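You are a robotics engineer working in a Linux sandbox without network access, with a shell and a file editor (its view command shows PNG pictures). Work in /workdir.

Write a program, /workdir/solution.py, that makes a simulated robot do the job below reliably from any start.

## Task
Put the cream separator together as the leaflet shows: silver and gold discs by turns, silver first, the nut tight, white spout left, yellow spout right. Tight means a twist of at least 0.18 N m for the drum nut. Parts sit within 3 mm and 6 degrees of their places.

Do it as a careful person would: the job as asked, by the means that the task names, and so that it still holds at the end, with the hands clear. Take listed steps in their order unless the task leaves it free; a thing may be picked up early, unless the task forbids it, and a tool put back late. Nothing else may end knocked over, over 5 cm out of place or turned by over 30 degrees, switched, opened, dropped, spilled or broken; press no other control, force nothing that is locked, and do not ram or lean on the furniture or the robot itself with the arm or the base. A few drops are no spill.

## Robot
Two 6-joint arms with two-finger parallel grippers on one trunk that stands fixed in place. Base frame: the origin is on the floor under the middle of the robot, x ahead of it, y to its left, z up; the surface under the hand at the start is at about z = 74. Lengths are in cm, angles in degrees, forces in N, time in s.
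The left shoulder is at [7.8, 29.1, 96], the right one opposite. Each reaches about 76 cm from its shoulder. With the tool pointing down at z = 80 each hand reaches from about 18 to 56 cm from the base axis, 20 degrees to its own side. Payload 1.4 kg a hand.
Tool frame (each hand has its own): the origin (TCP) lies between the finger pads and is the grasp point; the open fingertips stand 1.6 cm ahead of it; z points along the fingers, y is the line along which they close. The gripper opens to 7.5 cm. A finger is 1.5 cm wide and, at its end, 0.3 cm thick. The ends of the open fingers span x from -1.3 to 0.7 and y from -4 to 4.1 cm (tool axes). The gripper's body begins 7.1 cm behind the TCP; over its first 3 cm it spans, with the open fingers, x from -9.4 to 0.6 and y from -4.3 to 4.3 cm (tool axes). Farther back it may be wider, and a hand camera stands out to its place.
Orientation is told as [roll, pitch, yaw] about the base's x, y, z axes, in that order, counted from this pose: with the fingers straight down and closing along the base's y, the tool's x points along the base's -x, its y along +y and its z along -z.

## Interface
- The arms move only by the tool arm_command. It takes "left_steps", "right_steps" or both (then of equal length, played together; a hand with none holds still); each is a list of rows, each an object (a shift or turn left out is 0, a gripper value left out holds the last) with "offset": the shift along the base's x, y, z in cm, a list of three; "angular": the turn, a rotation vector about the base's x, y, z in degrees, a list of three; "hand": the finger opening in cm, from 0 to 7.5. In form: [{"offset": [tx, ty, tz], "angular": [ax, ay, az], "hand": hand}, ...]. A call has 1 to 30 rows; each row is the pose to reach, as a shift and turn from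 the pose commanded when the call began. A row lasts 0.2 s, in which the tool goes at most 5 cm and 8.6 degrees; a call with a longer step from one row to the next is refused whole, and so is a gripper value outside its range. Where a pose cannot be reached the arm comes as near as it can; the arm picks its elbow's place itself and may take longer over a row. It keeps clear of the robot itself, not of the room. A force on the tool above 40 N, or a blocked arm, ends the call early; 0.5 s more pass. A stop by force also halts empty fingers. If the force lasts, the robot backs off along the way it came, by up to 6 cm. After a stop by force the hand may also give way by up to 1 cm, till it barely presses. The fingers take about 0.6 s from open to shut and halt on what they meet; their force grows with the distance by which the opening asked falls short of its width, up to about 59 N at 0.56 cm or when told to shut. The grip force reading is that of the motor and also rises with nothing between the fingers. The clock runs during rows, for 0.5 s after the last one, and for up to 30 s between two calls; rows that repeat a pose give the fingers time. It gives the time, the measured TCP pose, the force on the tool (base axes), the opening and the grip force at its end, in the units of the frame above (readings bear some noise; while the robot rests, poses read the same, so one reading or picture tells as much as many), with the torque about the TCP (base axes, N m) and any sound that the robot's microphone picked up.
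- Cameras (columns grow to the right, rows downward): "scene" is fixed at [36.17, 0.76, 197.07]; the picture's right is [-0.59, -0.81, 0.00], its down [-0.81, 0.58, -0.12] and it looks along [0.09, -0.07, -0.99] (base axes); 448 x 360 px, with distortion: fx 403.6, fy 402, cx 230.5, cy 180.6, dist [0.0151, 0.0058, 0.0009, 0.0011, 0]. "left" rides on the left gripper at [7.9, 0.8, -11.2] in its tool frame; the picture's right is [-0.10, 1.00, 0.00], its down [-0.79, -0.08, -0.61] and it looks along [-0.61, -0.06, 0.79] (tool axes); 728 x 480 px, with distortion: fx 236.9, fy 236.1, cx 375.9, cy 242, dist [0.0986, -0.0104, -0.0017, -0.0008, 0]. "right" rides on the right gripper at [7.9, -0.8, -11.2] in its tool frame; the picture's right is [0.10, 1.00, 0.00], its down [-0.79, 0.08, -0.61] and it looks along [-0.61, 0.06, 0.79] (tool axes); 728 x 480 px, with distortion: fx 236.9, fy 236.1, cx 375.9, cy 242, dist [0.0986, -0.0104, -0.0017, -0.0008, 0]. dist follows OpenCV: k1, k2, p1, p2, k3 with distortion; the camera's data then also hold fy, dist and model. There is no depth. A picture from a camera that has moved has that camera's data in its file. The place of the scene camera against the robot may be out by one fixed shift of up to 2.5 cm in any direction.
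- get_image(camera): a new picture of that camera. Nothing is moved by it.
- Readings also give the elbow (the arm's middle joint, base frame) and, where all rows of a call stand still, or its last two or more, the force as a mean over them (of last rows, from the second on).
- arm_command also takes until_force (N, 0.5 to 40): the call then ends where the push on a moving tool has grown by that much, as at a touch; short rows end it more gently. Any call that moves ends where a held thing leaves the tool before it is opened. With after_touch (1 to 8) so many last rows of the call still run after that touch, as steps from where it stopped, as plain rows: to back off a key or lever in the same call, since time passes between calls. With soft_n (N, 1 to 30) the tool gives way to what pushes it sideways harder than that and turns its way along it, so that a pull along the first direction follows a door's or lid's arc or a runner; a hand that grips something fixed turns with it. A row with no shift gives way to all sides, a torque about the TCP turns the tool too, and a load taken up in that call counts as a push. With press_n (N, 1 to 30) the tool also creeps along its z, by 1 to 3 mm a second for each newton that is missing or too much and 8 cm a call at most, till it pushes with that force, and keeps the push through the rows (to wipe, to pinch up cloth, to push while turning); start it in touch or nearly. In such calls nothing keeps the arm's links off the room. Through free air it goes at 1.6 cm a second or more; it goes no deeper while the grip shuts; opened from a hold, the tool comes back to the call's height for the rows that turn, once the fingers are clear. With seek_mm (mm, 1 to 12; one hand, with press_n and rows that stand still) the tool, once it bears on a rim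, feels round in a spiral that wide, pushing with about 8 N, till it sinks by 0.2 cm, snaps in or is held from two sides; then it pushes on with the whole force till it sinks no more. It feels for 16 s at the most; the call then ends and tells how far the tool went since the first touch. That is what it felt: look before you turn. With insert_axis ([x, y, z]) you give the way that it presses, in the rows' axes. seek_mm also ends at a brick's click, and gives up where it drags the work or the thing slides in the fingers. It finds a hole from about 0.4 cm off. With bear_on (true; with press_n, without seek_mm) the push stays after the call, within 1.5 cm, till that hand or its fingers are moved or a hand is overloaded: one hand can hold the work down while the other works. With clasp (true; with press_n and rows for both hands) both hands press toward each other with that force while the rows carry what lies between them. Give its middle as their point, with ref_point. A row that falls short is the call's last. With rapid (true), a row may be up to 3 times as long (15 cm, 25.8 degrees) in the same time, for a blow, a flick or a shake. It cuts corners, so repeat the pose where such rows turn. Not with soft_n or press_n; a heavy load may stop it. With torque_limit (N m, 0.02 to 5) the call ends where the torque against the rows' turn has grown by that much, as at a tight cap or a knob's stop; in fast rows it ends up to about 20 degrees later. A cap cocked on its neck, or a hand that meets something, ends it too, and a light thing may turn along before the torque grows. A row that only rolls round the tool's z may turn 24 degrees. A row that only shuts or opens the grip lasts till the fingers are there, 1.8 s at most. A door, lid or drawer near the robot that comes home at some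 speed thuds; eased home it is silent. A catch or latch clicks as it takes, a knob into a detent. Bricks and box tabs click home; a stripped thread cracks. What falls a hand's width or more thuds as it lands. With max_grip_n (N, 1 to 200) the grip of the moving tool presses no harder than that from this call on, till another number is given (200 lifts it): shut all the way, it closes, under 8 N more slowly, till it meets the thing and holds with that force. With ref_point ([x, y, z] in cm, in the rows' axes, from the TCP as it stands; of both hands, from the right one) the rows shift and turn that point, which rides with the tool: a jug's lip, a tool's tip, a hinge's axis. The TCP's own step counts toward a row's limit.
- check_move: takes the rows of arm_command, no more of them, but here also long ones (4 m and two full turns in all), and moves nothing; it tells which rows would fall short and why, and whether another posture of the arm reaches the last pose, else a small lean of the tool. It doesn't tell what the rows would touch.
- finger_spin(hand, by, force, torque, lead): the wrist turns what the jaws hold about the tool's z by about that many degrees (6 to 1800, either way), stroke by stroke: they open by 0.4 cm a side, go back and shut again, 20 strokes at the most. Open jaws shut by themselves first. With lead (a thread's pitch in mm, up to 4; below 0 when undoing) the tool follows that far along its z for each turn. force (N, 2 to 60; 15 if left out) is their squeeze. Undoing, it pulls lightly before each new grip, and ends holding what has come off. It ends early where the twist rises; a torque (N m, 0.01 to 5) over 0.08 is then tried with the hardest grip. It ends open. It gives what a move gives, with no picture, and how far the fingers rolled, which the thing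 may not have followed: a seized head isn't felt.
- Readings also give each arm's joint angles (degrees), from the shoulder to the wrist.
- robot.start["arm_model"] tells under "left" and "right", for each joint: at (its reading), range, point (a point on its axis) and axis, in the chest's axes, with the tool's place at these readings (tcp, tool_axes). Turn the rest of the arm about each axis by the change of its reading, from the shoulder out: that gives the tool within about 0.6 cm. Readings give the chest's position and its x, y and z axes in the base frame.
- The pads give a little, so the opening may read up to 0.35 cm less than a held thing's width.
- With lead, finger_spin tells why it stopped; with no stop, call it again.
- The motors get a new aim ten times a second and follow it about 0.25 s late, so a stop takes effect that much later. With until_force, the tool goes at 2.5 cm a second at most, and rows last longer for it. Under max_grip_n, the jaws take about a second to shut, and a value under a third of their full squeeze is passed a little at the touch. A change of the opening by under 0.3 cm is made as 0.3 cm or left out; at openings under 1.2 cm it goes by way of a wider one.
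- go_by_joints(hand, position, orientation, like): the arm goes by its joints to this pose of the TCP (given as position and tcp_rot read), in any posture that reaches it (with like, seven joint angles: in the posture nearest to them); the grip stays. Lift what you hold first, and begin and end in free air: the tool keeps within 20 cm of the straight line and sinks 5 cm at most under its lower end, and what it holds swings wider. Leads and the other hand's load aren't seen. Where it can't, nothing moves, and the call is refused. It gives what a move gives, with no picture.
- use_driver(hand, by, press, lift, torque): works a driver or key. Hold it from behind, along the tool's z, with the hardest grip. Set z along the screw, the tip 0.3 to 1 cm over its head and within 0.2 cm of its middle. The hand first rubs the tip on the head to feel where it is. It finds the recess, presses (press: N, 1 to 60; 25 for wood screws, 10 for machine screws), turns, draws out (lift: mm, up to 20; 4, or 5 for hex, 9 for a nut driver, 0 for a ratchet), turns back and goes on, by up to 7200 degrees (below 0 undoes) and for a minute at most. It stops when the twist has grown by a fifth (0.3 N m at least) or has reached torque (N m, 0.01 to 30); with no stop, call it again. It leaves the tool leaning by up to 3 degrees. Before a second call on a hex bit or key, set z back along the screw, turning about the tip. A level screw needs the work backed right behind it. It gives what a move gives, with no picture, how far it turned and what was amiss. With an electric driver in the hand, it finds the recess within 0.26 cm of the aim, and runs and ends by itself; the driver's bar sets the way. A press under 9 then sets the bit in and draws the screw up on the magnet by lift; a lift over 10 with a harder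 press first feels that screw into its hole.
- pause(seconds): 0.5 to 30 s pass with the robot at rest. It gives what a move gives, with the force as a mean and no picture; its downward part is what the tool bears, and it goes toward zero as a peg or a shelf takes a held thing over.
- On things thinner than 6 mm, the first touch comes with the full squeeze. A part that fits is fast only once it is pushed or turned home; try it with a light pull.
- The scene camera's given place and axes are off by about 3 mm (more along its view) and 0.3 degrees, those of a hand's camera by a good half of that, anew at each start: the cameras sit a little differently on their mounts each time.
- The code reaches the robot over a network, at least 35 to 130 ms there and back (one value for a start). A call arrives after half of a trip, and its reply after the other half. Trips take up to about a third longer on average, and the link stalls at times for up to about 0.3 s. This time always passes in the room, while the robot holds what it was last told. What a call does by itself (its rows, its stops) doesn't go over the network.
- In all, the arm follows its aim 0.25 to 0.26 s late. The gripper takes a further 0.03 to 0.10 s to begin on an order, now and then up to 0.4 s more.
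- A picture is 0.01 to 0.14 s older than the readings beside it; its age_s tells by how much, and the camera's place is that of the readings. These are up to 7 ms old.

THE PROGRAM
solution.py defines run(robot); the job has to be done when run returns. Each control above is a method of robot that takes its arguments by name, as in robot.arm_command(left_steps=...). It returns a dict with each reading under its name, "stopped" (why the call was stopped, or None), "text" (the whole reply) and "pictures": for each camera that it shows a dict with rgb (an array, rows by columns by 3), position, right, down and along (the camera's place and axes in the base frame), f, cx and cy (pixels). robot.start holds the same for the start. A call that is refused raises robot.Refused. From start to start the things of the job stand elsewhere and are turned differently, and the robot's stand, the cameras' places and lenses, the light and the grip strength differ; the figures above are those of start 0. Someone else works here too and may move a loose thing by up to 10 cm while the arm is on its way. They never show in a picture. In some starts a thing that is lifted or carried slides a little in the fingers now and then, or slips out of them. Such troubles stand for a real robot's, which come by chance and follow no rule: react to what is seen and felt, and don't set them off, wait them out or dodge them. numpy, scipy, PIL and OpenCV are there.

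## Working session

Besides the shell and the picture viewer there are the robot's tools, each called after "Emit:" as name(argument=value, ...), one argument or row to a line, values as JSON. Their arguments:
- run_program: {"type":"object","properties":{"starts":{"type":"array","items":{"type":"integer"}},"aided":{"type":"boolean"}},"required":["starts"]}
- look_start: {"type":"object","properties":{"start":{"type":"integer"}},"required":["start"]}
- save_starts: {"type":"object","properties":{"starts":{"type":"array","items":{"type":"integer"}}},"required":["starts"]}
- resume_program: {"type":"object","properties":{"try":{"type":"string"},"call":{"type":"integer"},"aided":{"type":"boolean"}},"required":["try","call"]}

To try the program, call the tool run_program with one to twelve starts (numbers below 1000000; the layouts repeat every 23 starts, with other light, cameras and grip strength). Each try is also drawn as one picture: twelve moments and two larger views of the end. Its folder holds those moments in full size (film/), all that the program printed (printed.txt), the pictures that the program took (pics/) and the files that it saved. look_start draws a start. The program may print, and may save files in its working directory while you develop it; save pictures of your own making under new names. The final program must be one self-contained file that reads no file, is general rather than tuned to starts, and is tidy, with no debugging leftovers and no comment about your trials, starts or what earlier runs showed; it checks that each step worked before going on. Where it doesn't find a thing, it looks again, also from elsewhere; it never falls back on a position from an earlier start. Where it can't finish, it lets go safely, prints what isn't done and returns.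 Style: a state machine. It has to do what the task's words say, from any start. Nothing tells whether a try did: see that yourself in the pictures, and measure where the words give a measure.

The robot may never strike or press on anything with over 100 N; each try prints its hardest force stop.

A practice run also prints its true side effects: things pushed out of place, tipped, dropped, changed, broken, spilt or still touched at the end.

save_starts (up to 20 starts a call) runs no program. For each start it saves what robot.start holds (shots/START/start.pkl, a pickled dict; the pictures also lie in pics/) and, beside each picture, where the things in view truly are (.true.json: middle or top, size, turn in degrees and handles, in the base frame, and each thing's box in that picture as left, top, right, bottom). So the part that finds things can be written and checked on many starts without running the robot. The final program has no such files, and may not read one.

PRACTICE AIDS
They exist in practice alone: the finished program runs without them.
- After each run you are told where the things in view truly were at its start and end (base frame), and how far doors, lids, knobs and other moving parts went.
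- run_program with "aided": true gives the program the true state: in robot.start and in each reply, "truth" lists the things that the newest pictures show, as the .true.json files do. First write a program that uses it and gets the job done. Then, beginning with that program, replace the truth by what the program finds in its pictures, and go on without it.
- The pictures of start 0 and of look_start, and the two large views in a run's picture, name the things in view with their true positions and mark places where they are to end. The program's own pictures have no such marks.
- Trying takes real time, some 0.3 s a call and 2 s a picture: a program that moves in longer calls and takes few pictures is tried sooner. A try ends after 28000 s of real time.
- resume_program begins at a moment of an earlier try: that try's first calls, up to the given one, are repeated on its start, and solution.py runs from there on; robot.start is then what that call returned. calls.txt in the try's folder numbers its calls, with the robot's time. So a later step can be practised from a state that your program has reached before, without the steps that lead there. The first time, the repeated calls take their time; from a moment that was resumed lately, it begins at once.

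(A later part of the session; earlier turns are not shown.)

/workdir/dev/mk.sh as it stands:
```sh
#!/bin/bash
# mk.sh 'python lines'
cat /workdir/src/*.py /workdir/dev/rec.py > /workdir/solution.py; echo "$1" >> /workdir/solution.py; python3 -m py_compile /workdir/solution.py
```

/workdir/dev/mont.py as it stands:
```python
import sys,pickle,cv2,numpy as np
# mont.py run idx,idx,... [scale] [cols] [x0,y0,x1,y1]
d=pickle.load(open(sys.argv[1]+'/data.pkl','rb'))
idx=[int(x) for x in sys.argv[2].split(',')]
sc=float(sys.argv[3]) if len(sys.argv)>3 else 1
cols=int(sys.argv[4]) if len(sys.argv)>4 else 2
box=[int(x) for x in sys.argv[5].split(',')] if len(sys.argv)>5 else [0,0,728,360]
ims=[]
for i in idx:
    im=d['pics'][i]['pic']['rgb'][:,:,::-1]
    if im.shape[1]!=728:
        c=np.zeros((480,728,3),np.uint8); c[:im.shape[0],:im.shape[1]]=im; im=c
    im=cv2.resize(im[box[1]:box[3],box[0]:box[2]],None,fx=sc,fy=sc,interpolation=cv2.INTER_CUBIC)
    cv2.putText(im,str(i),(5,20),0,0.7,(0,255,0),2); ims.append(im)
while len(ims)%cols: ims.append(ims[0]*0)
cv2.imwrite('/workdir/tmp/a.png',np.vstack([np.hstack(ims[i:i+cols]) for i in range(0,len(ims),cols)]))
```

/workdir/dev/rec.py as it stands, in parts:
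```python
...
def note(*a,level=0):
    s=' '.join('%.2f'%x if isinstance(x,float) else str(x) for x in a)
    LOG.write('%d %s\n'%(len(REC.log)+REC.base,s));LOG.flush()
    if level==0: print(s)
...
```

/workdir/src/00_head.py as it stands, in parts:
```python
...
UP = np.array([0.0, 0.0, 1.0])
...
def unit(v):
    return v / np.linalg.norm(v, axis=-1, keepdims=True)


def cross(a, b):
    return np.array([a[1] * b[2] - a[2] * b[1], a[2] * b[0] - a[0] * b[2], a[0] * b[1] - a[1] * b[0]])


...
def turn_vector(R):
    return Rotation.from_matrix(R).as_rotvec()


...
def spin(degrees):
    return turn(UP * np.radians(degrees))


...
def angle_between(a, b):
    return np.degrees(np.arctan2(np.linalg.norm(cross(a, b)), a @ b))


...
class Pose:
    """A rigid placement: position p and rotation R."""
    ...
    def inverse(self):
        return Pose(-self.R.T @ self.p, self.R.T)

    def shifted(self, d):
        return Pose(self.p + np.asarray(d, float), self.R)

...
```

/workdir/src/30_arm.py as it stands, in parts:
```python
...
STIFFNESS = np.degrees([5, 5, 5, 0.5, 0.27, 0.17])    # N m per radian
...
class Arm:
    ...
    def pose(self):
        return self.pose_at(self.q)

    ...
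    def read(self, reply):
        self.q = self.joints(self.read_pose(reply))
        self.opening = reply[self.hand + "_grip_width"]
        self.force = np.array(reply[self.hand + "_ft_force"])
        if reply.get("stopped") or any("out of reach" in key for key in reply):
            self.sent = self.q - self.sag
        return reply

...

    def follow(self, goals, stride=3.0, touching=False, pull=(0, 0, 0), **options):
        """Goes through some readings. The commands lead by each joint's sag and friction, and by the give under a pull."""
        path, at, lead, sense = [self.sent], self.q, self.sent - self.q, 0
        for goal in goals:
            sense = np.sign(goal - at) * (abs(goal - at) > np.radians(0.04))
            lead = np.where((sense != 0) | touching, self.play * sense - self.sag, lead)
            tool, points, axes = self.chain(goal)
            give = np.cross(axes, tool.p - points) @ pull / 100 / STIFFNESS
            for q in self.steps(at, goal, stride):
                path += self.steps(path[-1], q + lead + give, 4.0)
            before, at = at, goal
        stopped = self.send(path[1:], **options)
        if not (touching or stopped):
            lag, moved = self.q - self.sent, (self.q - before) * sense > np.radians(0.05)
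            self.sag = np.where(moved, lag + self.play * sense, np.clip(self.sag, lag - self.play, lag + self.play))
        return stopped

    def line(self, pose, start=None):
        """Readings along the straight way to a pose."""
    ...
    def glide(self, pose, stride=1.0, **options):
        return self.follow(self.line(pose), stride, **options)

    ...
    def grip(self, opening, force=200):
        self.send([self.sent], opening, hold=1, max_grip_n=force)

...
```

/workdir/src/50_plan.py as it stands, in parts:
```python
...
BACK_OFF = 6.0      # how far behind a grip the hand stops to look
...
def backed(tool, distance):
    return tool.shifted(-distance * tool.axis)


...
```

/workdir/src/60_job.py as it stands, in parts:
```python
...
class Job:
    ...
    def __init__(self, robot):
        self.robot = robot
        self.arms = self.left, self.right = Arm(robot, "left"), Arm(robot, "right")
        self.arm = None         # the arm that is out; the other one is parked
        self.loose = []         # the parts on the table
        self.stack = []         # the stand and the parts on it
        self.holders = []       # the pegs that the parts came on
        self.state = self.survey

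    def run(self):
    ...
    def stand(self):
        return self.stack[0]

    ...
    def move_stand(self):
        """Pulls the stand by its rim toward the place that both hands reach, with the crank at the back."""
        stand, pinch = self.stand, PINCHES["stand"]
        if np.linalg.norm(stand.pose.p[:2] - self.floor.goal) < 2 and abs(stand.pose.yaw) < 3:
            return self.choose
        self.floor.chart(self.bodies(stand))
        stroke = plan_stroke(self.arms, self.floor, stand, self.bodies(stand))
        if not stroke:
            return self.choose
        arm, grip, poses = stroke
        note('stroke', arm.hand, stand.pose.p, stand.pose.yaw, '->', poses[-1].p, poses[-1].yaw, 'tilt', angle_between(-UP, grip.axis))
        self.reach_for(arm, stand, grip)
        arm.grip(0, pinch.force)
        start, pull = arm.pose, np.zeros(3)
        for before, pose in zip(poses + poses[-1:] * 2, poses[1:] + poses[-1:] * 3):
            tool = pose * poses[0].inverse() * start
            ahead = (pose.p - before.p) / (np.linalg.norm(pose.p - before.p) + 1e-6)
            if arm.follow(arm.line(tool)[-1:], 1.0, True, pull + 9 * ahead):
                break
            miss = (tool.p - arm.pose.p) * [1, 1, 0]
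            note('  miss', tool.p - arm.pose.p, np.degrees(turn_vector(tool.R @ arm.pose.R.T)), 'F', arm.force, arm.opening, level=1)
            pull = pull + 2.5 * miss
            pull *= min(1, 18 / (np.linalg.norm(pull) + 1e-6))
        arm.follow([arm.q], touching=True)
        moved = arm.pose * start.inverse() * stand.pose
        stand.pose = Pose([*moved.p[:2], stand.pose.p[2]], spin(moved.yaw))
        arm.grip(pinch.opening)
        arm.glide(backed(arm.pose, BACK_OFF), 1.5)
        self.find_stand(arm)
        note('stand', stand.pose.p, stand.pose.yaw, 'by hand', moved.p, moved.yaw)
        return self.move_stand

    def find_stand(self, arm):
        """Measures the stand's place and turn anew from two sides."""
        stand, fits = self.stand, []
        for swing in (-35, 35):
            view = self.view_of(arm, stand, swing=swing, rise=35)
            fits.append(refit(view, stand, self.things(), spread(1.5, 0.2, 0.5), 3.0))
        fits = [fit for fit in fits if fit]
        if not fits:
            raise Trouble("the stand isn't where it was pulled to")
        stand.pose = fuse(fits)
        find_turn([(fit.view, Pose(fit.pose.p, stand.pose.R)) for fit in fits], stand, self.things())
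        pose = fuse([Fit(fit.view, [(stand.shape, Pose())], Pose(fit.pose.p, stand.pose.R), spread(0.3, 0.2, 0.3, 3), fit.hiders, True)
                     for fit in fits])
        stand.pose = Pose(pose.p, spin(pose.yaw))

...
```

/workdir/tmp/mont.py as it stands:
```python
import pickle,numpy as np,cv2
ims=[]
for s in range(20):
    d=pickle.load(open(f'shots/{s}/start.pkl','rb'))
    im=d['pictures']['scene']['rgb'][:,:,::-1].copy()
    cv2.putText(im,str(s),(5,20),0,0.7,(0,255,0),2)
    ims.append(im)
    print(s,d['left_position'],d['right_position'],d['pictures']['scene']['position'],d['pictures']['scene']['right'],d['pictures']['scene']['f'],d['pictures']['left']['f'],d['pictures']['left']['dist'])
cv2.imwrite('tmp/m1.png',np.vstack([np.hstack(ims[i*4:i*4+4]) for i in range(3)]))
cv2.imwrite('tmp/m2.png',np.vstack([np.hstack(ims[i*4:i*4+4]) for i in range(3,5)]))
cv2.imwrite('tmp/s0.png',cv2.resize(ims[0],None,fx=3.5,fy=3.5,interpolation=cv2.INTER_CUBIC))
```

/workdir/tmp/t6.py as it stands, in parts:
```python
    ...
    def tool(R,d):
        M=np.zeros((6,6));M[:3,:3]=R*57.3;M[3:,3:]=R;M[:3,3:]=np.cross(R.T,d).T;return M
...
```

Emit:
run_program(
  starts=[0,11],
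)

```text
start 0: the program ran to its end; ended at 1052 s after 853 calls; force stops 0; side effects: none; picture: runs/011_start0/film.png
truly, at the start (base frame, cm): cream separator stand middle [55.5, -7.3, 79.9], turned -55.0 degrees; drum foot middle [42.2, 14.5, 79.6], turned -104.0 degrees; silver cone disc middle [45.4, 33.7, 76.9], turned -89.0 degrees; gold cone disc middle [36.5, 42.2, 76.9], turned -89.0 degrees; silver cone disc middle [62.6, 14.8, 76.9], turned -89.0 degrees; gold cone disc middle [54.1, 33.9, 76.9], turned -89.0 degrees; silver cone disc middle [53.9, 42.6, 76.9], turned -89.0 degrees; gold cone disc middle [45.6, 25.0, 76.9], turned -89.0 degrees; silver cone disc middle [62.4, 23.8, 76.9], turned -89.0 degrees; gold cone disc middle [45.2, 42.4, 76.9], turned -89.0 degrees; silver cone disc middle [54.3, 25.2, 76.9], turned -89.0 degrees; blue neck disc middle [31.0, 21.7, 76.0], turned -44.0 degrees; drum hood middle [53.1, 13.4, 78.4], turned 119.0 degrees; white milk spout middle [39.6, -48.8, 77.6], turned -90.0 degrees; yellow cream spout middle [51.7, -32.0, 77.1], turned -90.0 degrees; float chamber middle [70.2, -30.7, 76.8], turned -22.0 degrees
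truly, at the end (base frame, cm): cream separator stand middle [41.6, -9.9, 79.9], turned -94.0 degrees; drum foot middle [42.2, 14.5, 79.6], turned -104.0 degrees; silver cone disc middle [45.4, 33.7, 76.9], turned -89.0 degrees; gold cone disc middle [36.5, 42.2, 76.9], turned -89.0 degrees; silver cone disc middle [62.6, 14.8, 76.9], turned -89.0 degrees; gold cone disc middle [54.1, 33.9, 76.9], turned -89.0 degrees; silver cone disc middle [53.9, 42.6, 76.9], turned -89.0 degrees; gold cone disc middle [45.6, 25.0, 76.9], turned -89.0 degrees; silver cone disc middle [62.4, 23.8, 76.9], turned -89.0 degrees; gold cone disc middle [45.2, 42.4, 76.9], turned -89.0 degrees; silver cone disc middle [54.3, 25.2, 76.9], turned -89.0 degrees; blue neck disc middle [31.0, 21.7, 76.0], turned -44.0 degrees; drum hood middle [53.1, 13.4, 78.4], turned 119.0 degrees; white milk spout middle [39.6, -48.8, 77.6], turned -90.0 degrees; yellow cream spout middle [51.7, -32.0, 77.1], turned -90.0 degrees; float chamber middle [70.2, -30.7, 76.8], turned -22.0 degrees
 74.75] 0.11
stroke right [40.06 -9.87 74.07] 0.40 -> [37.24 -8.84 74.07] 0.40 tilt 10.00
stand [ 39.75 -10.09  74.05] -2.30 by hand [ 40.39 -10.37  74.74] -1.96
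stroke right [ 39.75 -10.09  74.05] -2.30 -> [36.98 -8.92 74.05] 0.70 tilt 10.00
stand [39.61 -9.66 74.08] -0.30 by hand [40.3  -9.87 74.68] -0.01
stroke right [39.61 -9.66 74.08] -0.30 -> [37.73 -8.98 74.08] -0.30 tilt 10.00
stand [39.37 -9.78 74.06] -2.09 by hand [39.67 -9.95 74.35] -1.99
stroke right [39.37 -9.78 74.06] -2.09 -> [37.56 -8.93 74.06] -0.59 tilt 10.00
stand [39.38 -9.67 74.05] -1.35 by hand [39.86 -9.95 74.45] -1.17
stroke right [39.38 -9.67 74.05] -1.35 -> [37.44 -9.15 74.05] 0.15 tilt 10.00
stand [39.39 -9.58 74.06] -0.88 by hand [39.9  -9.73 74.48] -1.56
stroke right [39.39 -9.58 74.06] -0.88 -> [37.45 -9.05 74.06] 0.62 tilt 10.00
stand [39.3  -9.52 74.09] -0.66 by hand [39.97 -9.82 74.51] -0.48
stroke right [39.3  -9.52 74.09] -0.66 -> [37.36 -9.   74.09] 0.84 tilt 10.00
stand [39.27 -9.56 74.07] -1.23 by hand [39.74 -9.52 74.42] -0.70
stroke right [39.27 -9.56 74.07] -1.23 -> [37.33 -9.04 74.07] 0.27 tilt 10.00
stand [39.26 -9.56 74.08] -1.17 by hand [39.55 -9.6  74.39] -0.94
stroke right [39.26 -9.56 74.08] -1.17 -> [37.33 -9.04 74.08] 0.33 tilt 10.00
stand [39.25 -9.55 74.07] -1.16 by hand [39.7  -9.58 74.47] -0.73
stroke right [39.25 -9.55 74.07] -1.16 -> [37.31 -9.03 74.07] 0.34 tilt 10.00
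stand [39.23 -9.51 74.09] -0.83 by hand [39.62 -9.57 74.48] -0.60
stroke right [39.23 -9.51 74.09] -0.83 -> [37.29 -8.98 74.09] 0.67 tilt 10.00
stand [39.17 -9.46 74.07] -0.62 by hand [39.76 -9.73 74.48] -0.53
stroke right [39.17 -9.46 74.07] -0.62 -> [37.2  -9.11 74.07] -0.62 tilt 10.00
stand [39.   -9.74 74.08] -3.08 by hand [39.39 -9.76 74.43] -2.37
stroke right [39.   -9.74 74.08] -3.08 -> [37.1  -9.05 74.08] -0.08 tilt 10.00
stand [39.07 -9.54 74.06] -1.34 by hand [39.82 -9.72 74.49] -0.99
stroke right [39.07 -9.54 74.06] -1.34 -> [37.13 -9.01 74.06] 0.16 tilt 10.00
stand [39.03 -9.45 74.1 ] -1.29 by hand [39.42 -9.53 74.4 ] -1.12
stroke right [39.03 -9.45 74.1 ] -1.29 -> [37.1  -8.92 74.1 ] 0.21 tilt 10.00
stand [39.05 -9.45 74.07] -0.84 by hand [39.46 -9.63 74.35] -1.08
stroke right [39.05 -9.45 74.07] -0.84 -> [37.12 -8.93 74.07] 0.66 tilt 10.00
stand [39.02 -9.36 74.1 ] -0.75 by hand [39.39 -9.48 74.37] -0.26
stroke right [39.02 -9.36 74.1 ] -0.75 -> [37.05 -9.02 74.1 ] -0.75 tilt 10.00
stand [38.85 -9.59 74.09] -2.95 by hand [39.26 -9.73 74.42] -2.57
calls 853 pics 122 cpu 60

start 11: the program ran to its end; ended at 636 s after 495 calls; force stops 0; side effects: none; picture: runs/011_start11/film.png
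truly, at the start (base frame, cm): cream separator stand middle [55.9, -5.4, 79.9], turned 79.0 degrees; drum foot middle [40.5, 10.8, 79.6], turned 55.0 degrees; silver cone disc middle [47.9, 35.4, 76.9], turned -84.0 degrees; gold cone disc middle [38.3, 43.1, 76.9], turned -84.0 degrees; silver cone disc middle [66.7, 18.0, 76.9], turned -84.0 degrees; gold cone disc middle [56.6, 36.4, 76.9], turned -84.0 degrees; silver cone disc middle [55.6, 45.0, 76.9], turned -84.0 degrees; gold cone disc middle [48.8, 26.8, 76.9], turned -84.0 degrees; silver cone disc middle [65.7, 27.0, 76.9], turned -84.0 degrees; gold cone disc middle [47.0, 44.1, 76.9], turned -84.0 degrees; silver cone disc middle [57.5, 27.7, 76.9], turned -84.0 degrees; blue neck disc middle [40.1, 28.4, 76.2], turned -149.0 degrees; drum hood middle [50.7, 16.0, 78.4], turned -38.0 degrees; white milk spout middle [46.6, -55.6, 77.6], turned 85.0 degrees; yellow cream spout middle [50.7, -33.5, 77.1], turned -92.0 degrees; float chamber middle [69.0, -28.0, 76.8], turned -144.0 degrees
truly, at the end (base frame, cm): cream separator stand middle [41.8, -8.2, 79.9], turned -89.0 degrees; drum foot middle [40.5, 10.8, 79.6], turned 55.0 degrees; silver cone disc middle [47.9, 35.4, 76.9], turned -84.0 degrees; gold cone disc middle [38.3, 43.1, 76.9], turned -84.0 degrees; silver cone disc middle [66.7, 18.0, 76.9], turned -84.0 degrees; gold cone disc middle [56.6, 36.4, 76.9], turned -84.0 degrees; silver cone disc middle [55.6, 45.0, 76.9], turned -84.0 degrees; gold cone disc middle [48.8, 26.8, 76.9], turned -84.0 degrees; silver cone disc middle [65.7, 27.0, 76.9], turned -84.0 degrees; gold cone disc middle [47.0, 44.1, 76.9], turned -84.0 degrees; silver cone disc middle [57.5, 27.7, 76.9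], turned -84.0 degrees; blue neck disc middle [40.1, 28.4, 76.2], turned -149.0 degrees; drum hood middle [50.7, 16.0, 78.4], turned -38.0 degrees; white milk spout middle [46.6, -55.6, 77.6], turned 85.0 degrees; yellow cream spout middle [50.7, -33.5, 77.1], turned -92.0 degrees; float chamber middle [69.0, -28.0, 76.8], turned -144.0 degrees
stroke left [58.99 -5.91 73.79] 170.31 -> [38.33 -8.59 73.79] 114.31 tilt 40.00
stand [ 41.66 -10.22  73.86] 112.83 by hand [ 42.48 -11.03  75.19] 113.65
stroke right [ 41.66 -10.22  73.86] 112.83 -> [37.02 -7.76 73.86] 56.83 tilt 10.00
stand [35.45 -9.02 73.99] 53.38 by hand [34.5  -9.24 73.82] 53.91
stroke right [35.45 -9.02 73.99] 53.38 -> [40.34 -8.68 73.99] 1.38 tilt 10.00
stand [41.06 -6.66 73.96] 2.82 by hand [41.48 -6.51 73.62] 0.28
stroke left [41.06 -6.66 73.96] 2.82 -> [36.97 -9.55 73.96] -0.18 tilt 20.00
stand [39.43 -8.1  73.93] 0.40 by hand [39.89 -7.5  74.79] 2.19
stroke left [39.43 -8.1  73.93] 0.40 -> [37.55 -8.78 73.93] 0.40 tilt 10.00
stand [39.35 -8.28 73.94] -0.42 by hand [39.41 -7.69 74.33] 1.41
stroke left [39.35 -8.28 73.94] -0.42 -> [37.47 -8.96 73.94] -0.42 tilt 10.00
stand [39.41 -8.38 73.94] -1.76 by hand [39.45 -8.06 74.39] 0.74
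stroke left [39.41 -8.38 73.94] -1.76 -> [37.48 -8.9  73.94] -0.26 tilt 10.00
stand [39.25 -8.08 73.95] 1.35 by hand [39.25 -8.06 74.29] 1.62
stroke left [39.25 -8.08 73.95] 1.35 -> [37.44 -8.93 73.95] -0.15 tilt 20.00
stand [39.23 -8.18 73.95] 0.53 by hand [39.54 -7.81 74.37] 1.47
stroke left [39.23 -8.18 73.95] 0.53 -> [37.35 -8.86 73.95] 0.53 tilt 10.00
stand [39.28 -8.38 73.96] -1.41 by hand [39.28 -7.95 74.34] 1.45
stroke left [39.28 -8.38 73.96] -1.41 -> [37.34 -8.9  73.96] 0.09 tilt 10.00
stand [39.09 -8.09 73.95] 1.53 by hand [38.98 -7.84 74.26] 1.62
stroke left [39.09 -8.09 73.95] 1.53 -> [37.28 -8.94 73.95] 0.03 tilt 10.00
stand [39.12 -8.26 73.94] 0.33 by hand [39.08 -8.02 74.28] 0.79
stroke left [39.12 -8.26 73.94] 0.33 -> [37.24 -8.94 73.94] 0.33 tilt 10.00
stand [39.08 -8.63 73.94] -2.18 by hand [39.07 -7.91 74.37] 1.35
stroke left [39.08 -8.63 73.94] -2.18 -> [37.09 -8.98 73.94] 0.82 tilt 10.00
stand [38.76 -8.08 73.95] 3.07 by hand [38.92 -7.77 74.23] 2.85
stroke left [38.76 -8.08 73.95] 3.07 -> [37.02 -9.1  73.95] 0.07 tilt 20.00
stand [38.94 -8.6  73.96] -1.22 by hand [38.94 -8.13 74.33] 1.34
calls 495 pics 74 cpu 44
```

```bash
cd /workdir; head -42 runs/011_start0/log.txt | cut -c1-150; grep -n -A18 "stroke right" runs/011_start11/log.txt | head -20 | cut -c1-150; python3 - <<'E'
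import pickle
d=pickle.load(open('runs/011_start0/data.pkl','rb'))
print(d['log'][40][2]['text'][:900])
E
```

```text
44 STATE move_stand 1 pic 18
44 stroke left [53.23 -9.18 73.89] 35.27 -> [37.12 -9.07 73.89] -0.73 tilt 40.00
48   seen stand [-0.06  0.03 -0.09] m 0.60 lean 0.9
53   seen stand [0.03 0.02 0.12] m 0.60 lean 0.8
54   at grip [ 0.03  0.04 -0.27] None
56   miss [-0.83  0.34 -0.21] [ 0.84  1.22 -2.18] F [13.6  1.5 -1.7] 0.53
57   miss [-1.63  0.3  -0.16] [ 0.64  3.65 -2.09] F [20.  -0.6 -0.1] 0.56
58   miss [-1.78  0.41 -0.24] [ 0.87  4.53 -2.02] F [19.7 -1.1 -0.7] 0.53
59   miss [-1.73  0.49 -0.26] [ 0.82  4.9  -1.71] F [21.4  1.  -1.3] 0.53
60   miss [-1.41  0.75 -0.28] [ 1.25  4.76 -0.88] F [20.5  0.   0.4] 0.53
61   miss [-1.2   0.89 -0.26] [ 1.36  4.54 -0.25] F [19.7 -0.6  1.9] 0.53
62   miss [-1.31  1.07 -0.25] [ 2.    4.47 -0.5 ] F [21.6 -4.2  1.8] 0.53
63   miss [-1.5   1.16 -0.28] [ 2.22  5.3  -0.49] F [20.2 -4.4 -0.8] 0.56
64   miss [-1.74  1.24 -0.32] [ 2.53  5.82 -0.41] F [20.6 -4.9  0. ] 0.56
65   miss [-1.46  1.27 -0.32] [ 3.05  4.66 -0.51] F [19.2 -6.7  0.3] 0.53
66   miss [-1.58  1.33 -0.33] [ 3.25  5.68 -0.59] F [19.  -7.4 -1. ] 0.53
67   miss [-1.82  1.45 -0.35] [ 2.99  5.81 -0.8 ] F [18.5 -8.1 -1. ] 0.53
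68   miss [-2.19  1.29 -0.47] [ 3.24  6.15 -1.13] F [17.  -9.4 -3.6] 0.53
69   miss [-2.17  1.31 -0.47] [ 3.37  6.28 -1.07] F [18.1 -9.6 -1.4] 0.53
70   miss [-2.01  1.12 -0.51] [ 2.64  5.66 -1.19] F [14.2 -7.1 -5.1] 0.53
77 stand [ 41.56 -11.48  74.06] -3.46 by hand [ 41.82 -11.44  75.65] 0.25
77 STATE move_stand 1 pic 22
77 stroke right [ 41.56 -11.48  74.06] -3.46 -> [37.02 -9.35 74.06] -0.46 tilt 10.00
81   seen stand [ 0.    0.31 -0.12] m 0.65 lean 0.8
84   seen stand [-0.12  0.02 -0.04] m 0.66 lean 1.1
85   at grip [0.03 0.03 0.01] None
87   miss [-0.1   0.02 -0.05] [ 0.03 -0.14  0.13] F [10.2 -5.3  3.8] 0.56
88   miss [-0.39  0.14 -0.07] [0.49 0.5  0.32] F [10.7 -8.4 -1.1] 0.56
89   miss [-0.61  0.27 -0.07] [0.87 1.41 0.44] F [14.7 -8.   3.1] 0.59
90   miss [-0.67  0.27 -0.11] [0.9  1.5  0.31] F [14.2 -7.7  3.1] 0.56
91   miss [-0.82  0.31 -0.12] [ 1.17  2.03 -0.04] F [17.1 -9.   4.6] 0.53
92   miss [-0.95  0.35 -0.15] [ 1.25  2.66 -0.29] F [17.5 -9.1  3.3] 0.53
93   miss [-1.1   0.3  -0.14] [ 1.32  3.06 -0.27] F [ 17.5 -11.2   3.7] 0.53
94   miss [-1.1   0.2  -0.15] [1.55 3.34 0.35] F [ 18.1 -12.4   6.8] 0.53
95   miss [-1.27  0.34 -0.15] [1.79 3.66 0.36] F [19.9 -9.1  8. ] 0.53
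96   miss [-1.31  0.27 -0.16] [ 2.07  4.29 -0.07] F [ 23.  -11.3   5.7] 0.53
97   miss [-1.54  0.35 -0.16] [ 2.39  4.79 -0.22] F [ 23.2 -11.3   5.2] 0.53
98   miss [-1.71  0.44 -0.15] [2.35 5.23 0.01] F [ 24.8 -10.4   5.3] 0.53
99   miss [-1.88  0.4  -0.12] [2.55 5.33 0.94] F [17.2 -8.9  7.3] 0.53
100   miss [-1.84  0.42 -0.19] [2.32 5.56 0.77] F [19.9 -6.4  2.9] 0.53
101   miss [-1.89  0.39 -0.13] [2.5  5.46 0.86] F [15.5 -9.5  3.2] 0.53
108 stand [ 41.17 -10.55  74.05] 0.69 by hand [ 41.4  -10.65  75.03] -1.89
23:77 stroke right [ 41.66 -10.22  73.86] 112.83 -> [37.02 -7.76 73.86] 56.83 tilt 10.00
24-81   seen stand [-0.18  0.08 -0.05] m 0.69 lean 0.7
25-86   seen stand [-0.04  0.09  0.12] m 0.68 lean 0.7
26-87   at grip [0.38 0.04 0.09] None
27-89   miss [-0.48 -0.15 -0.01] [-0.36  1.52 -5.05] F [7.3 0.1 2.7] 0.48
28-90   miss [-0.81  0.03 -0.  ] [ 0.25  2.08 -6.04] F [ 8.8 -1.5  2.7] 0.48
29-91   miss [-0.87  0.18  0.02] [ 0.62  2.11 -5.38] F [10.  -3.1  3.6] 0.48
30-92   miss [-0.88  0.39 -0.02] [ 1.34  2.3  -4.96] F [11.  -5.7  4.1] 0.48
31-93   miss [-0.58  0.54  0.04] [ 1.93  1.81 -3.64] F [10.7 -8.3 -0.1] 0.48
32-94   miss [-0.37  0.81  0.  ] [ 2.28  1.22 -3.23] F [ 13.  -11.    5.5] 0.51
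33-95   miss [0.03 0.98 0.02] [ 3.04  0.41 -2.12] F [ 12.  -13.3   4.7] 0.51
34-96   miss [ 0.67  1.07 -0.04] [ 3.24 -0.95 -0.95] F [ 10.3 -13.8   5.7] 0.51
35-97   miss [ 1.07  0.88 -0.07] [ 2.43 -2.03 -0.14] F [  8.4 -17.3   5.1] 0.54
36-98   miss [ 1.76  0.51 -0.09] [ 1.57 -3.98  1.9 ] F [  1.6 -14.8   0.5] 0.57
37-99   miss [ 2.05  0.3  -0.16] [ 1.23 -4.69  3.  ] F [ -2.4 -15.4   1.3] 0.57
38-100   miss [ 2.12  0.2  -0.28] [ 0.85 -4.73  3.53] F [ -4.  -12.9  -0.9] 0.57
39-101   miss [ 1.73  0.42 -0.33] [ 1.09 -4.56  3.74] F [-12.5 -11.    0.6] 0.54
40-102   miss [ 1.53  0.52 -0.46] [ 1.23 -4.23  3.31] F [-11.8  -8.6  -0.2] 0.54
41-103   miss [ 1.44  0.63 -0.48] [ 1.46 -3.83  2.99] F [-10.7  -7.7  -1.8] 0.51
--
taken
```

```bash
cd /workdir; python3 - <<'E'
s=open('src/30_arm.py').read()
s=s.replace("pull=(0, 0, 0), **options","pull=np.zeros(6), **options").replace("give = np.cross(axes, tool.p - points) @ pull / 100 / STIFFNESS","give = np.c_[np.cross(axes, tool.p - points), axes] @ pull / 100 / STIFFNESS")
s=s.replace('''and by the give under a pull."""''','''and by its give under a pull
        (N and N cm). While the hand touches something, the sag is not learnt anew."""''')
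open('src/30_arm.py','w').write(s)
s=open('src/60_job.py').read()
a=s.index("        start, pull = arm.pose, np.zeros(3)");b=s.index("        arm.grip(pinch.opening)\n        arm.glide(backed(arm.pose, BACK_OFF), 1.5)")
s=s[:a]+'''        self.drag(arm, poses)
'''+s[b:]
s=s.replace(", 'by hand', moved.p, moved.yaw","")
s=s.replace('''    def find_stand(self, arm):''','''    def drag(self, arm, poses):
        """Draws the pinched stand through some poses. The pull grows with the lag; it lifts a little and holds the stand upright."""
        hold, pull = poses[0].inverse() * arm.pose, np.zeros(3)
        stride = int(np.clip(1.2 / np.linalg.norm((poses[1] * hold).p - (poses[0] * hold).p), 1, 4))
        tools = [pose * hold for pose in poses[::stride]]
        for i in range(1, len(tools) + 5):
            last = min(i, len(tools) - 1)
            force = pull + 10 * unit(tools[last].p - tools[last - 1].p)
            if arm.follow(arm.line(tools[last])[-1:], 1.0, True, np.r_[force + 9 * UP, cross(-3 * UP, force)]):
                break
            miss = (tools[last].p - arm.pose.p) * [1, 1, 0]
            note('  miss', tools[last].p - arm.pose.p, np.degrees(turn_vector(tools[last].R @ arm.pose.R.T)), 'F', arm.force, force, arm.opening, level=1)
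            if i >= len(tools) - 1 and np.linalg.norm(miss) < 0.5:
                break
            pull += 3 * miss
            pull *= min(1, 16 / (np.linalg.norm(pull) + 1e-6))
        moved = arm.pose * hold.inverse()
        upright = Pose(poses[0].p, spin(moved.yaw))
        self.stand.pose = upright.shifted((arm.pose.p - (upright * hold).p + 6 * (UP - moved.axis)) * [1, 1, 0])
        arm.glide(self.stand.pose * hold, 0.6, touching=True)
        note('by hand', self.stand.pose.p, self.stand.pose.yaw, angle_between(UP, moved.axis))

    def find_stand(self, arm):''')
s=s.replace('''        if np.linalg.norm(stand.pose.p[:2] - self.floor.goal) < 2 and abs(stand.pose.yaw) < 3:
''','''        self.strokes += 1
        if np.linalg.norm(stand.pose.p[:2] - self.floor.goal) < 1.6 + 0.2 * self.strokes and abs(stand.pose.yaw) < 3 or self.strokes > 9:
''').replace('''        self.state = self.survey
''','''        self.strokes = 0
        self.state = self.survey
''')
open('src/60_job.py','w').write(s)
E
dev/mk.sh 'RESUME=("011_start11",44)
def HOOK(j): j.strokes=0'; ls runs/011_start11/ck* | head -3; sed -n '43,46p' runs/011_start11/calls.txt | cut -c1-150
```

```text
runs/011_start11/ck_110.pkl
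runs/011_start11/ck_142.pkl
runs/011_start11/ck_175.pkl
43 65.9 s arm_command
44 67.3 s arm_command
45 96.7 s arm_command
46 103.1 s arm_command
```

Emit:
resume_program(
  try="011_start11",
  call=44,
)

```text
start 11: the program ran to its end; ended at 257 s after 141 calls; force stops 0; side effects: none; picture: runs/012_start11/film.png
truly, at the start (base frame, cm): cream separator stand middle [55.9, -5.4, 79.9], turned 79.0 degrees; drum foot middle [40.5, 10.8, 79.6], turned 55.0 degrees; silver cone disc middle [47.9, 35.4, 76.9], turned -84.0 degrees; gold cone disc middle [38.3, 43.1, 76.9], turned -84.0 degrees; silver cone disc middle [66.7, 18.0, 76.9], turned -84.0 degrees; gold cone disc middle [56.6, 36.4, 76.9], turned -84.0 degrees; silver cone disc middle [55.6, 45.0, 76.9], turned -84.0 degrees; gold cone disc middle [48.8, 26.8, 76.9], turned -84.0 degrees; silver cone disc middle [65.7, 27.0, 76.9], turned -84.0 degrees; gold cone disc middle [47.0, 44.1, 76.9], turned -84.0 degrees; silver cone disc middle [57.5, 27.7, 76.9], turned -84.0 degrees; blue neck disc middle [40.1, 28.4, 76.2], turned -149.0 degrees; drum hood middle [50.7, 16.0, 78.4], turned -38.0 degrees; white milk spout middle [46.6, -55.6, 77.6], turned 85.0 degrees; yellow cream spout middle [50.7, -33.5, 77.1], turned -92.0 degrees; float chamber middle [69.0, -28.0, 76.8], turned -144.0 degrees
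truly, at the end (base frame, cm): cream separator stand middle [40.1, -8.0, 79.9], turned -90.0 degrees; drum foot middle [40.5, 10.8, 79.6], turned 55.0 degrees; silver cone disc middle [47.9, 35.4, 76.9], turned -84.0 degrees; gold cone disc middle [38.3, 43.1, 76.9], turned -84.0 degrees; silver cone disc middle [66.7, 18.0, 76.9], turned -84.0 degrees; gold cone disc middle [56.6, 36.4, 76.9], turned -84.0 degrees; silver cone disc middle [55.6, 45.0, 76.9], turned -84.0 degrees; gold cone disc middle [48.8, 26.8, 76.9], turned -84.0 degrees; silver cone disc middle [65.7, 27.0, 76.9], turned -84.0 degrees; gold cone disc middle [47.0, 44.1, 76.9], turned -84.0 degrees; silver cone disc middle [57.5, 27.7, 76.9], turned -84.0 degrees; blue neck disc middle [40.1, 28.4, 76.2], turned -149.0 degrees; drum hood middle [50.7, 16.0, 78.4], turned -38.0 degrees; white milk spout middle [46.6, -55.6, 77.6], turned 85.0 degrees; yellow cream spout middle [50.7, -33.5, 77.1], turned -92.0 degrees; float chamber middle [69.0, -28.0, 76.8], turned -144.0 degrees
stroke left [58.99 -5.91 73.79] 170.31 -> [38.33 -8.59 73.79] 114.31 tilt 40.00
by hand [39.83 -9.92 73.79] 114.90 3.91
stand [ 44.01 -12.42  73.78] 111.25
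stroke left [ 44.01 -12.42  73.78] 111.25 -> [37.61 -8.79 73.78] 51.25 tilt 30.00
by hand [37.19 -8.54 73.78] 52.00 0.96
stand [36.95 -9.26 73.97] 43.70
stroke left [36.95 -9.26 73.97] 43.70 -> [37.09 -5.06 73.97] -0.30 tilt 10.00
by hand [36.3  -3.94 73.97] -2.43 2.67
stand [35.99 -4.11 73.98] -2.09
stroke right [35.99 -4.11 73.98] -2.09 -> [37.07 -9.   73.98] -0.59 tilt 10.00
by hand [37.15 -8.74 73.98] 0.39 0.65
stand [36.89 -7.79 73.98] 3.37
stroke right [36.89 -7.79 73.98] 3.37 -> [37.11 -8.81 73.98] 0.37 tilt 10.00
by hand [37.37 -8.44 73.98] 0.60 0.81
stand [37.26 -7.96 74.01] -2.52
calls 141 pics 20 cpu 7
```

```bash
cd /workdir; sed -n '1,62p' runs/012_start11/log.txt | cut -c1-150 | grep -v seen
```

```text
44 stroke left [58.99 -5.91 73.79] 170.31 -> [38.33 -8.59 73.79] 114.31 tilt 40.00
53   at grip [-0.05  0.11 -0.13] None
55   miss [-0.4   0.32 -0.55] [ 0.99  0.85 -1.47] F [14.2  0.8 -9. ] [-9.33 -3.59  0.  ] 0.54
56   miss [-0.78  0.39 -0.58] [ 1.32  1.8  -0.45] F [ 17.4   0.3 -10. ] [-10.79  -1.85   0.  ] 0.57
57   miss [-0.87  0.4  -0.63] [ 1.33  2.08 -0.21] F [15.5 -1.8 -7.7] [-13.33   0.12   0.  ] 0.54
58   miss [-0.42  0.48 -0.46] [ 1.42  0.89 -0.02] F [19.  -1.9 -8.3] [-16.06   2.12   0.  ] 0.54
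59   miss [-0.32  0.59 -0.46] [ 1.46  0.79 -0.14] F [17.1 -2.5 -5.6] [-17.38   4.37   0.  ] 0.54
60   miss [-0.35  0.6  -0.46] [ 1.48  0.5  -0.43] F [17.6 -5.4 -7.6] [-18.35   6.96   0.  ] 0.54
61   miss [-0.18  0.57 -0.41] [ 1.34  0.   -0.39] F [17.2 -5.  -5.4] [-19.34   9.58   0.  ] 0.54
62   miss [-0.63  0.73 -0.48] [ 1.9   1.27 -0.29] F [18.2 -6.7 -3.4] [-19.76  12.09   0.  ] 0.54
63   miss [-0.61  0.86 -0.62] [ 2.21  0.68 -1.05] F [16.1 -7.5 -3.7] [-20.72  14.31   0.  ] 0.54
64   miss [-0.51  0.72 -0.62] [ 2.17  0.97 -1.25] F [15.8 -9.  -3.1] [-20.17  15.36   0.  ] 0.60
65   miss [-1.28  1.01 -0.64] [ 2.51  2.37 -1.34] F [15.9 -9.7 -4.1] [-19.63  16.3    0.  ] 0.60
66   miss [-1.31  1.08 -0.65] [ 2.53  3.27 -0.92] F [15.3 -8.9 -3.3] [-19.73  16.58   0.  ] 0.60
67   miss [-1.31  1.1  -0.54] [ 2.53  3.19 -0.86] F [14.3 -7.3  0.8] [-20.04  16.26   0.  ] 0.60
68   miss [-1.28  1.06 -0.64] [ 2.74  3.33 -0.9 ] F [ 17.  -10.5  -4. ] [-20.25  16.05   0.  ] 0.60
69   miss [-1.19  1.06 -0.55] [ 2.63  2.89 -0.7 ] F [14.3 -7.2 -0.1] [-20.42  15.86   0.  ] 0.60
70   miss [-1.16  1.08 -0.62] [ 2.73  2.96 -0.67] F [15.6 -7.  -0.9] [-20.47  15.81   0.  ] 0.60
71   miss [-1.19  1.1  -0.58] [ 2.72  2.81 -0.63] F [16.2 -6.9  2.8] [-20.45  15.84   0.  ] 0.60
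72 by hand [39.83 -9.92 73.79] 114.90 3.91
78 stand [ 44.01 -12.42  73.78] 111.25
78 STATE move_stand 1 pic 4
78 stroke left [ 44.01 -12.42  73.78] 111.25 -> [37.61 -8.79 73.78] 51.25 tilt 30.00
87   at grip [-0.01 -0.1  -0.09] None
89   miss [ 0.05  0.56 -0.31] [ 1.63 -0.21 -1.8 ] F [ 7.4 -4.6 -7.9] [-9.26  3.76  0.  ] 0.48
90   miss [ 0.07  0.65 -0.32] [ 2.05 -0.47 -1.7 ] F [ 6.  -7.4 -7.4] [-8.76  6.22  0.  ] 0.48
91   miss [ 0.04  0.63 -0.27] [ 1.79 -0.68 -1.6 ] F [ 4.5 -8.5 -6.4] [-8.11  8.94  0.  ] 0.48
92   miss [-0.06  0.47 -0.22] [ 1.32 -0.58 -1.6 ] F [  4.3 -10.4  -6. ] [-7.49 11.55  0.  ] 0.48
93   miss [ 0.05  0.38 -0.19] [ 1.37 -0.43 -1.05] F [  3.  -10.7   0.4] [-7.12 13.62  0.  ] 0.48
94   miss [ 0.21  0.24 -0.13] [ 0.85 -0.88 -0.44] F [  2.  -10.1   0. ] [-6.35 15.37  0.  ] 0.48
95   miss [ 0.13  0.36 -0.11] [ 1.29 -0.73 -1.08] F [  1.3 -12.2   0.4] [-5.05 16.66  0.  ] 0.48
96   miss [ 0.25  0.12 -0.12] [ 0.88 -0.95 -0.31] F [  0.  -13.7   0.4] [-3.96 18.23  0.  ] 0.48
97   miss [ 0.23  0.16 -0.13] [ 0.75 -1.02 -0.54] F [ -1.  -13.4  -0.5] [-2.47 19.04  0.  ] 0.48
98   miss [ 0.34 -0.05 -0.13] [ 0.71 -0.91 -0.26] F [ -2.2 -14.9  -0.3] [-0.99 19.91  0.  ] 0.48
99   miss [ 0.33 -0.22 -0.12] [ 0.21 -1.31 -0.48] F [ -4.7 -14.4   0.2] [ 0.85 20.05  0.  ] 0.48
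100   miss [ 0.35 -0.22 -0.11] [ 0.3  -0.91 -0.74] F [ -4.9 -15.1  -0.2] [ 2.68 19.63  0.  ] 0.48
101 by hand [37.19 -8.54 73.78] 52.00 0.96
107 stand [36.95 -9.26 73.97] 43.70
107 STATE move_stand 1 pic 8
107 stroke left [36.95 -9.26 73.97] 43.70 -> [37.09 -5.06 73.97] -0.30 tilt 10.00
116   at grip [-0.01  0.08 -0.23] None
118   miss [-0.28  0.24 -0.22] [ 1.08  0.49 -2.89] F [ 3.5 -7.  -8.3] [-2.31  9.73  0.  ] 0.57
119   miss [-0.08  0.48 -0.2 ] [ 1.33 -0.07 -3.45] F [ 2.2 -9.1 -5.8] [-2.52 10.59  0.  ] 0.54
120   miss [ 0.13  0.43 -0.19] [ 1.14 -0.47 -2.87] F [-0.3 -8.8 -4.2] [-2.12 12.11  0.  ] 0.54
121   miss [ 0.28  0.45 -0.18] [ 1.21 -0.78 -2.89] F [ -2.2 -10.5  -3. ] [-1.08 13.44  0.  ] 0.54
122   miss [ 0.54 -0.08 -0.19] [-0.09 -1.07 -1.26] F [ -5.4 -11.1  -4.8] [ 0.41 14.8   0.  ] 0.54
123   miss [ 0.65 -0.27 -0.19] [-0.49 -1.54 -0.64] F [ -9.5 -10.   -2.5] [ 2.67 14.54  0.  ] 0.54
124   miss [ 0.56 -0.99 -0.25] [-2.05 -1.41  1.79] F [-9.8 -6.6 -4.6] [ 5.26 13.65  0.  ] 0.57
125   miss [ 0.55 -1.02 -0.31] [-2.18 -1.45  1.65] F [-12.6  -7.2  -2.2] [ 7.58 10.56  0.  ] 0.57
126   miss [ 0.57 -1.02 -0.43] [-2.1  -1.41  1.7 ] F [-12.7  -3.7  -4.6] [9.85 7.33 0.  ] 0.54
127   miss [ 0.53 -1.07 -0.54] [-2.15 -1.06  1.69] F [-11.8  -5.1  -5.3] [12.19  4.08  0.  ] 0.54
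128   miss [ 0.47 -1.09 -0.58] [-2.27 -1.09  1.75] F [-12.1  -2.1  -4.1] [14.37  0.63  0.  ] 0.54
129   miss [ 0.27 -1.05 -0.76] [-2.34 -0.93  1.88] F [-14.3   1.5  -4.3] [15.85 -2.41  0.  ] 0.54
130   miss [ 0.34 -1.07 -0.64] [-2.38 -1.02  2.  ] F [-13.5   2.2  -4.2] [14.81 -3.36  0.  ] 0.54
131   miss [ 0.44 -1.05 -0.57] [-2.32 -1.14  2.12] F [-13.3   3.9  -5. ] [13.96 -4.02  0.  ] 0.54
132   miss [ 0.46 -1.04 -0.55] [-2.36 -1.23  2.14] F [-12.4   3.   -2.6] [13.42 -4.4   0.  ] 0.54
```

View /workdir/runs/012_start11/film.png

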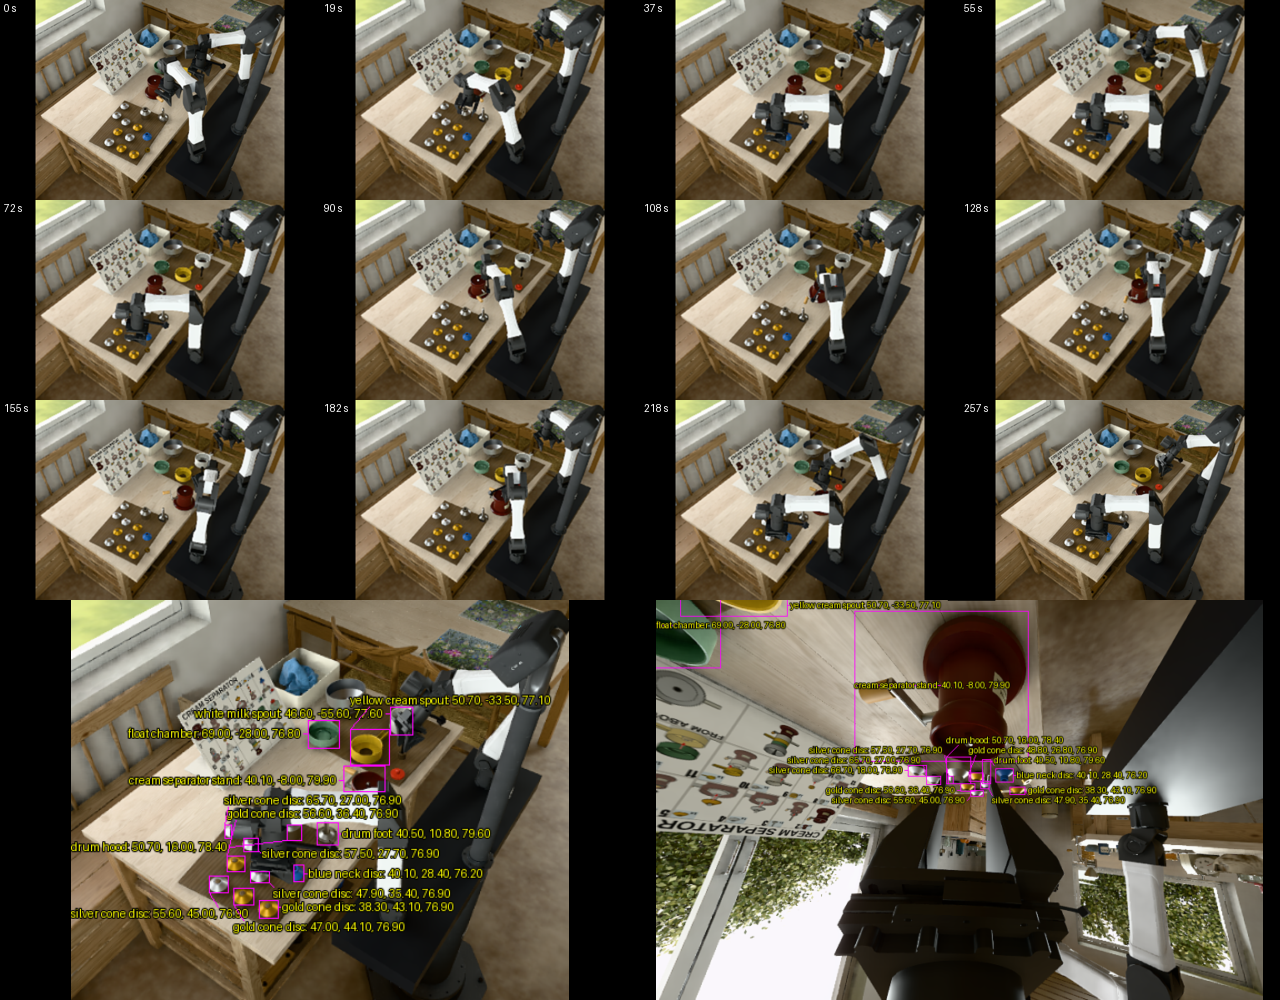

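```bash
cd /workdir; dev/mk.sh 'RESUME=("011_start11",44)
def HOOK(j):
    j.strokes=0
    f=Arm.follow
    def g(self,goals,*a,**k):
        r=f(self,goals,*a,**k)
        if len(a)==3:
            j.cnt=getattr(j,"cnt",0)+1
            if j.cnt%3==1:
                self.look();j.robot.get_image(camera="right")
        return r
    Arm.follow=g
    j.right.follow([j.right.solve(Pose((36,-36,95),tool_axes(20,45)))])
STOP=lambda j:True'
```

```text
(no output)
```

Emit:
resume_program(
  try="011_start11",
  call=44,
)

```text
start 11: the program ran to its end; ended at 115 s after 34 calls; force stops 0; side effects: none; picture: runs/013_start11/film.png
truly, at the start (base frame, cm): cream separator stand middle [55.9, -5.4, 79.9], turned 79.0 degrees; drum foot middle [40.5, 10.8, 79.6], turned 55.0 degrees; silver cone disc middle [47.9, 35.4, 76.9], turned -84.0 degrees; gold cone disc middle [38.3, 43.1, 76.9], turned -84.0 degrees; silver cone disc middle [66.7, 18.0, 76.9], turned -84.0 degrees; gold cone disc middle [56.6, 36.4, 76.9], turned -84.0 degrees; silver cone disc middle [55.6, 45.0, 76.9], turned -84.0 degrees; gold cone disc middle [48.8, 26.8, 76.9], turned -84.0 degrees; silver cone disc middle [65.7, 27.0, 76.9], turned -84.0 degrees; gold cone disc middle [47.0, 44.1, 76.9], turned -84.0 degrees; silver cone disc middle [57.5, 27.7, 76.9], turned -84.0 degrees; blue neck disc middle [40.1, 28.4, 76.2], turned -149.0 degrees; drum hood middle [50.7, 16.0, 78.4], turned -38.0 degrees; white milk spout middle [46.6, -55.6, 77.6], turned 85.0 degrees; yellow cream spout middle [50.7, -33.5, 77.1], turned -92.0 degrees; float chamber middle [69.0, -28.0, 76.8], turned -144.0 degrees
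truly, at the end (base frame, cm): cream separator stand middle [51.2, -3.5, 79.9], turned 24.0 degrees; drum foot middle [40.5, 10.8, 79.6], turned 55.0 degrees; silver cone disc middle [47.9, 35.4, 76.9], turned -84.0 degrees; gold cone disc middle [38.3, 43.1, 76.9], turned -84.0 degrees; silver cone disc middle [66.7, 18.0, 76.9], turned -84.0 degrees; gold cone disc middle [56.6, 36.4, 76.9], turned -84.0 degrees; silver cone disc middle [55.6, 45.0, 76.9], turned -84.0 degrees; gold cone disc middle [48.8, 26.8, 76.9], turned -84.0 degrees; silver cone disc middle [65.7, 27.0, 76.9], turned -84.0 degrees; gold cone disc middle [47.0, 44.1, 76.9], turned -84.0 degrees; silver cone disc middle [57.5, 27.7, 76.9], turned -84.0 degrees; blue neck disc middle [40.1, 28.4, 76.2], turned -149.0 degrees; drum hood middle [50.7, 16.0, 78.4], turned -38.0 degrees; white milk spout middle [46.6, -55.6, 77.6], turned 85.0 degrees; yellow cream spout middle [50.7, -33.5, 77.1], turned -92.0 degrees; float chamber middle [69.0, -28.0, 76.8], turned -144.0 degrees
stroke left [58.99 -5.91 73.79] 170.31 -> [38.33 -8.59 73.79] 114.31 tilt 40.00
by hand [35.04 -9.2  73.79] 126.38 18.46
move_stand: the stand isn't where it was pulled to
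calls 34 pics 10 cpu 2
```

```bash
cd /workdir; python3 dev/mont.py runs/013_start11 2,3,6,7,10,11,12,13 1 2 0,0,728,330
```

```text
Traceback (most recent call last):
  File "/workdir/dev/mont.py", line 10, in <module>
    im=d['pics'][i]['pic']['rgb'][:,:,::-1]
       ~~~~~~~~~^^^
IndexError: list index out of range
```

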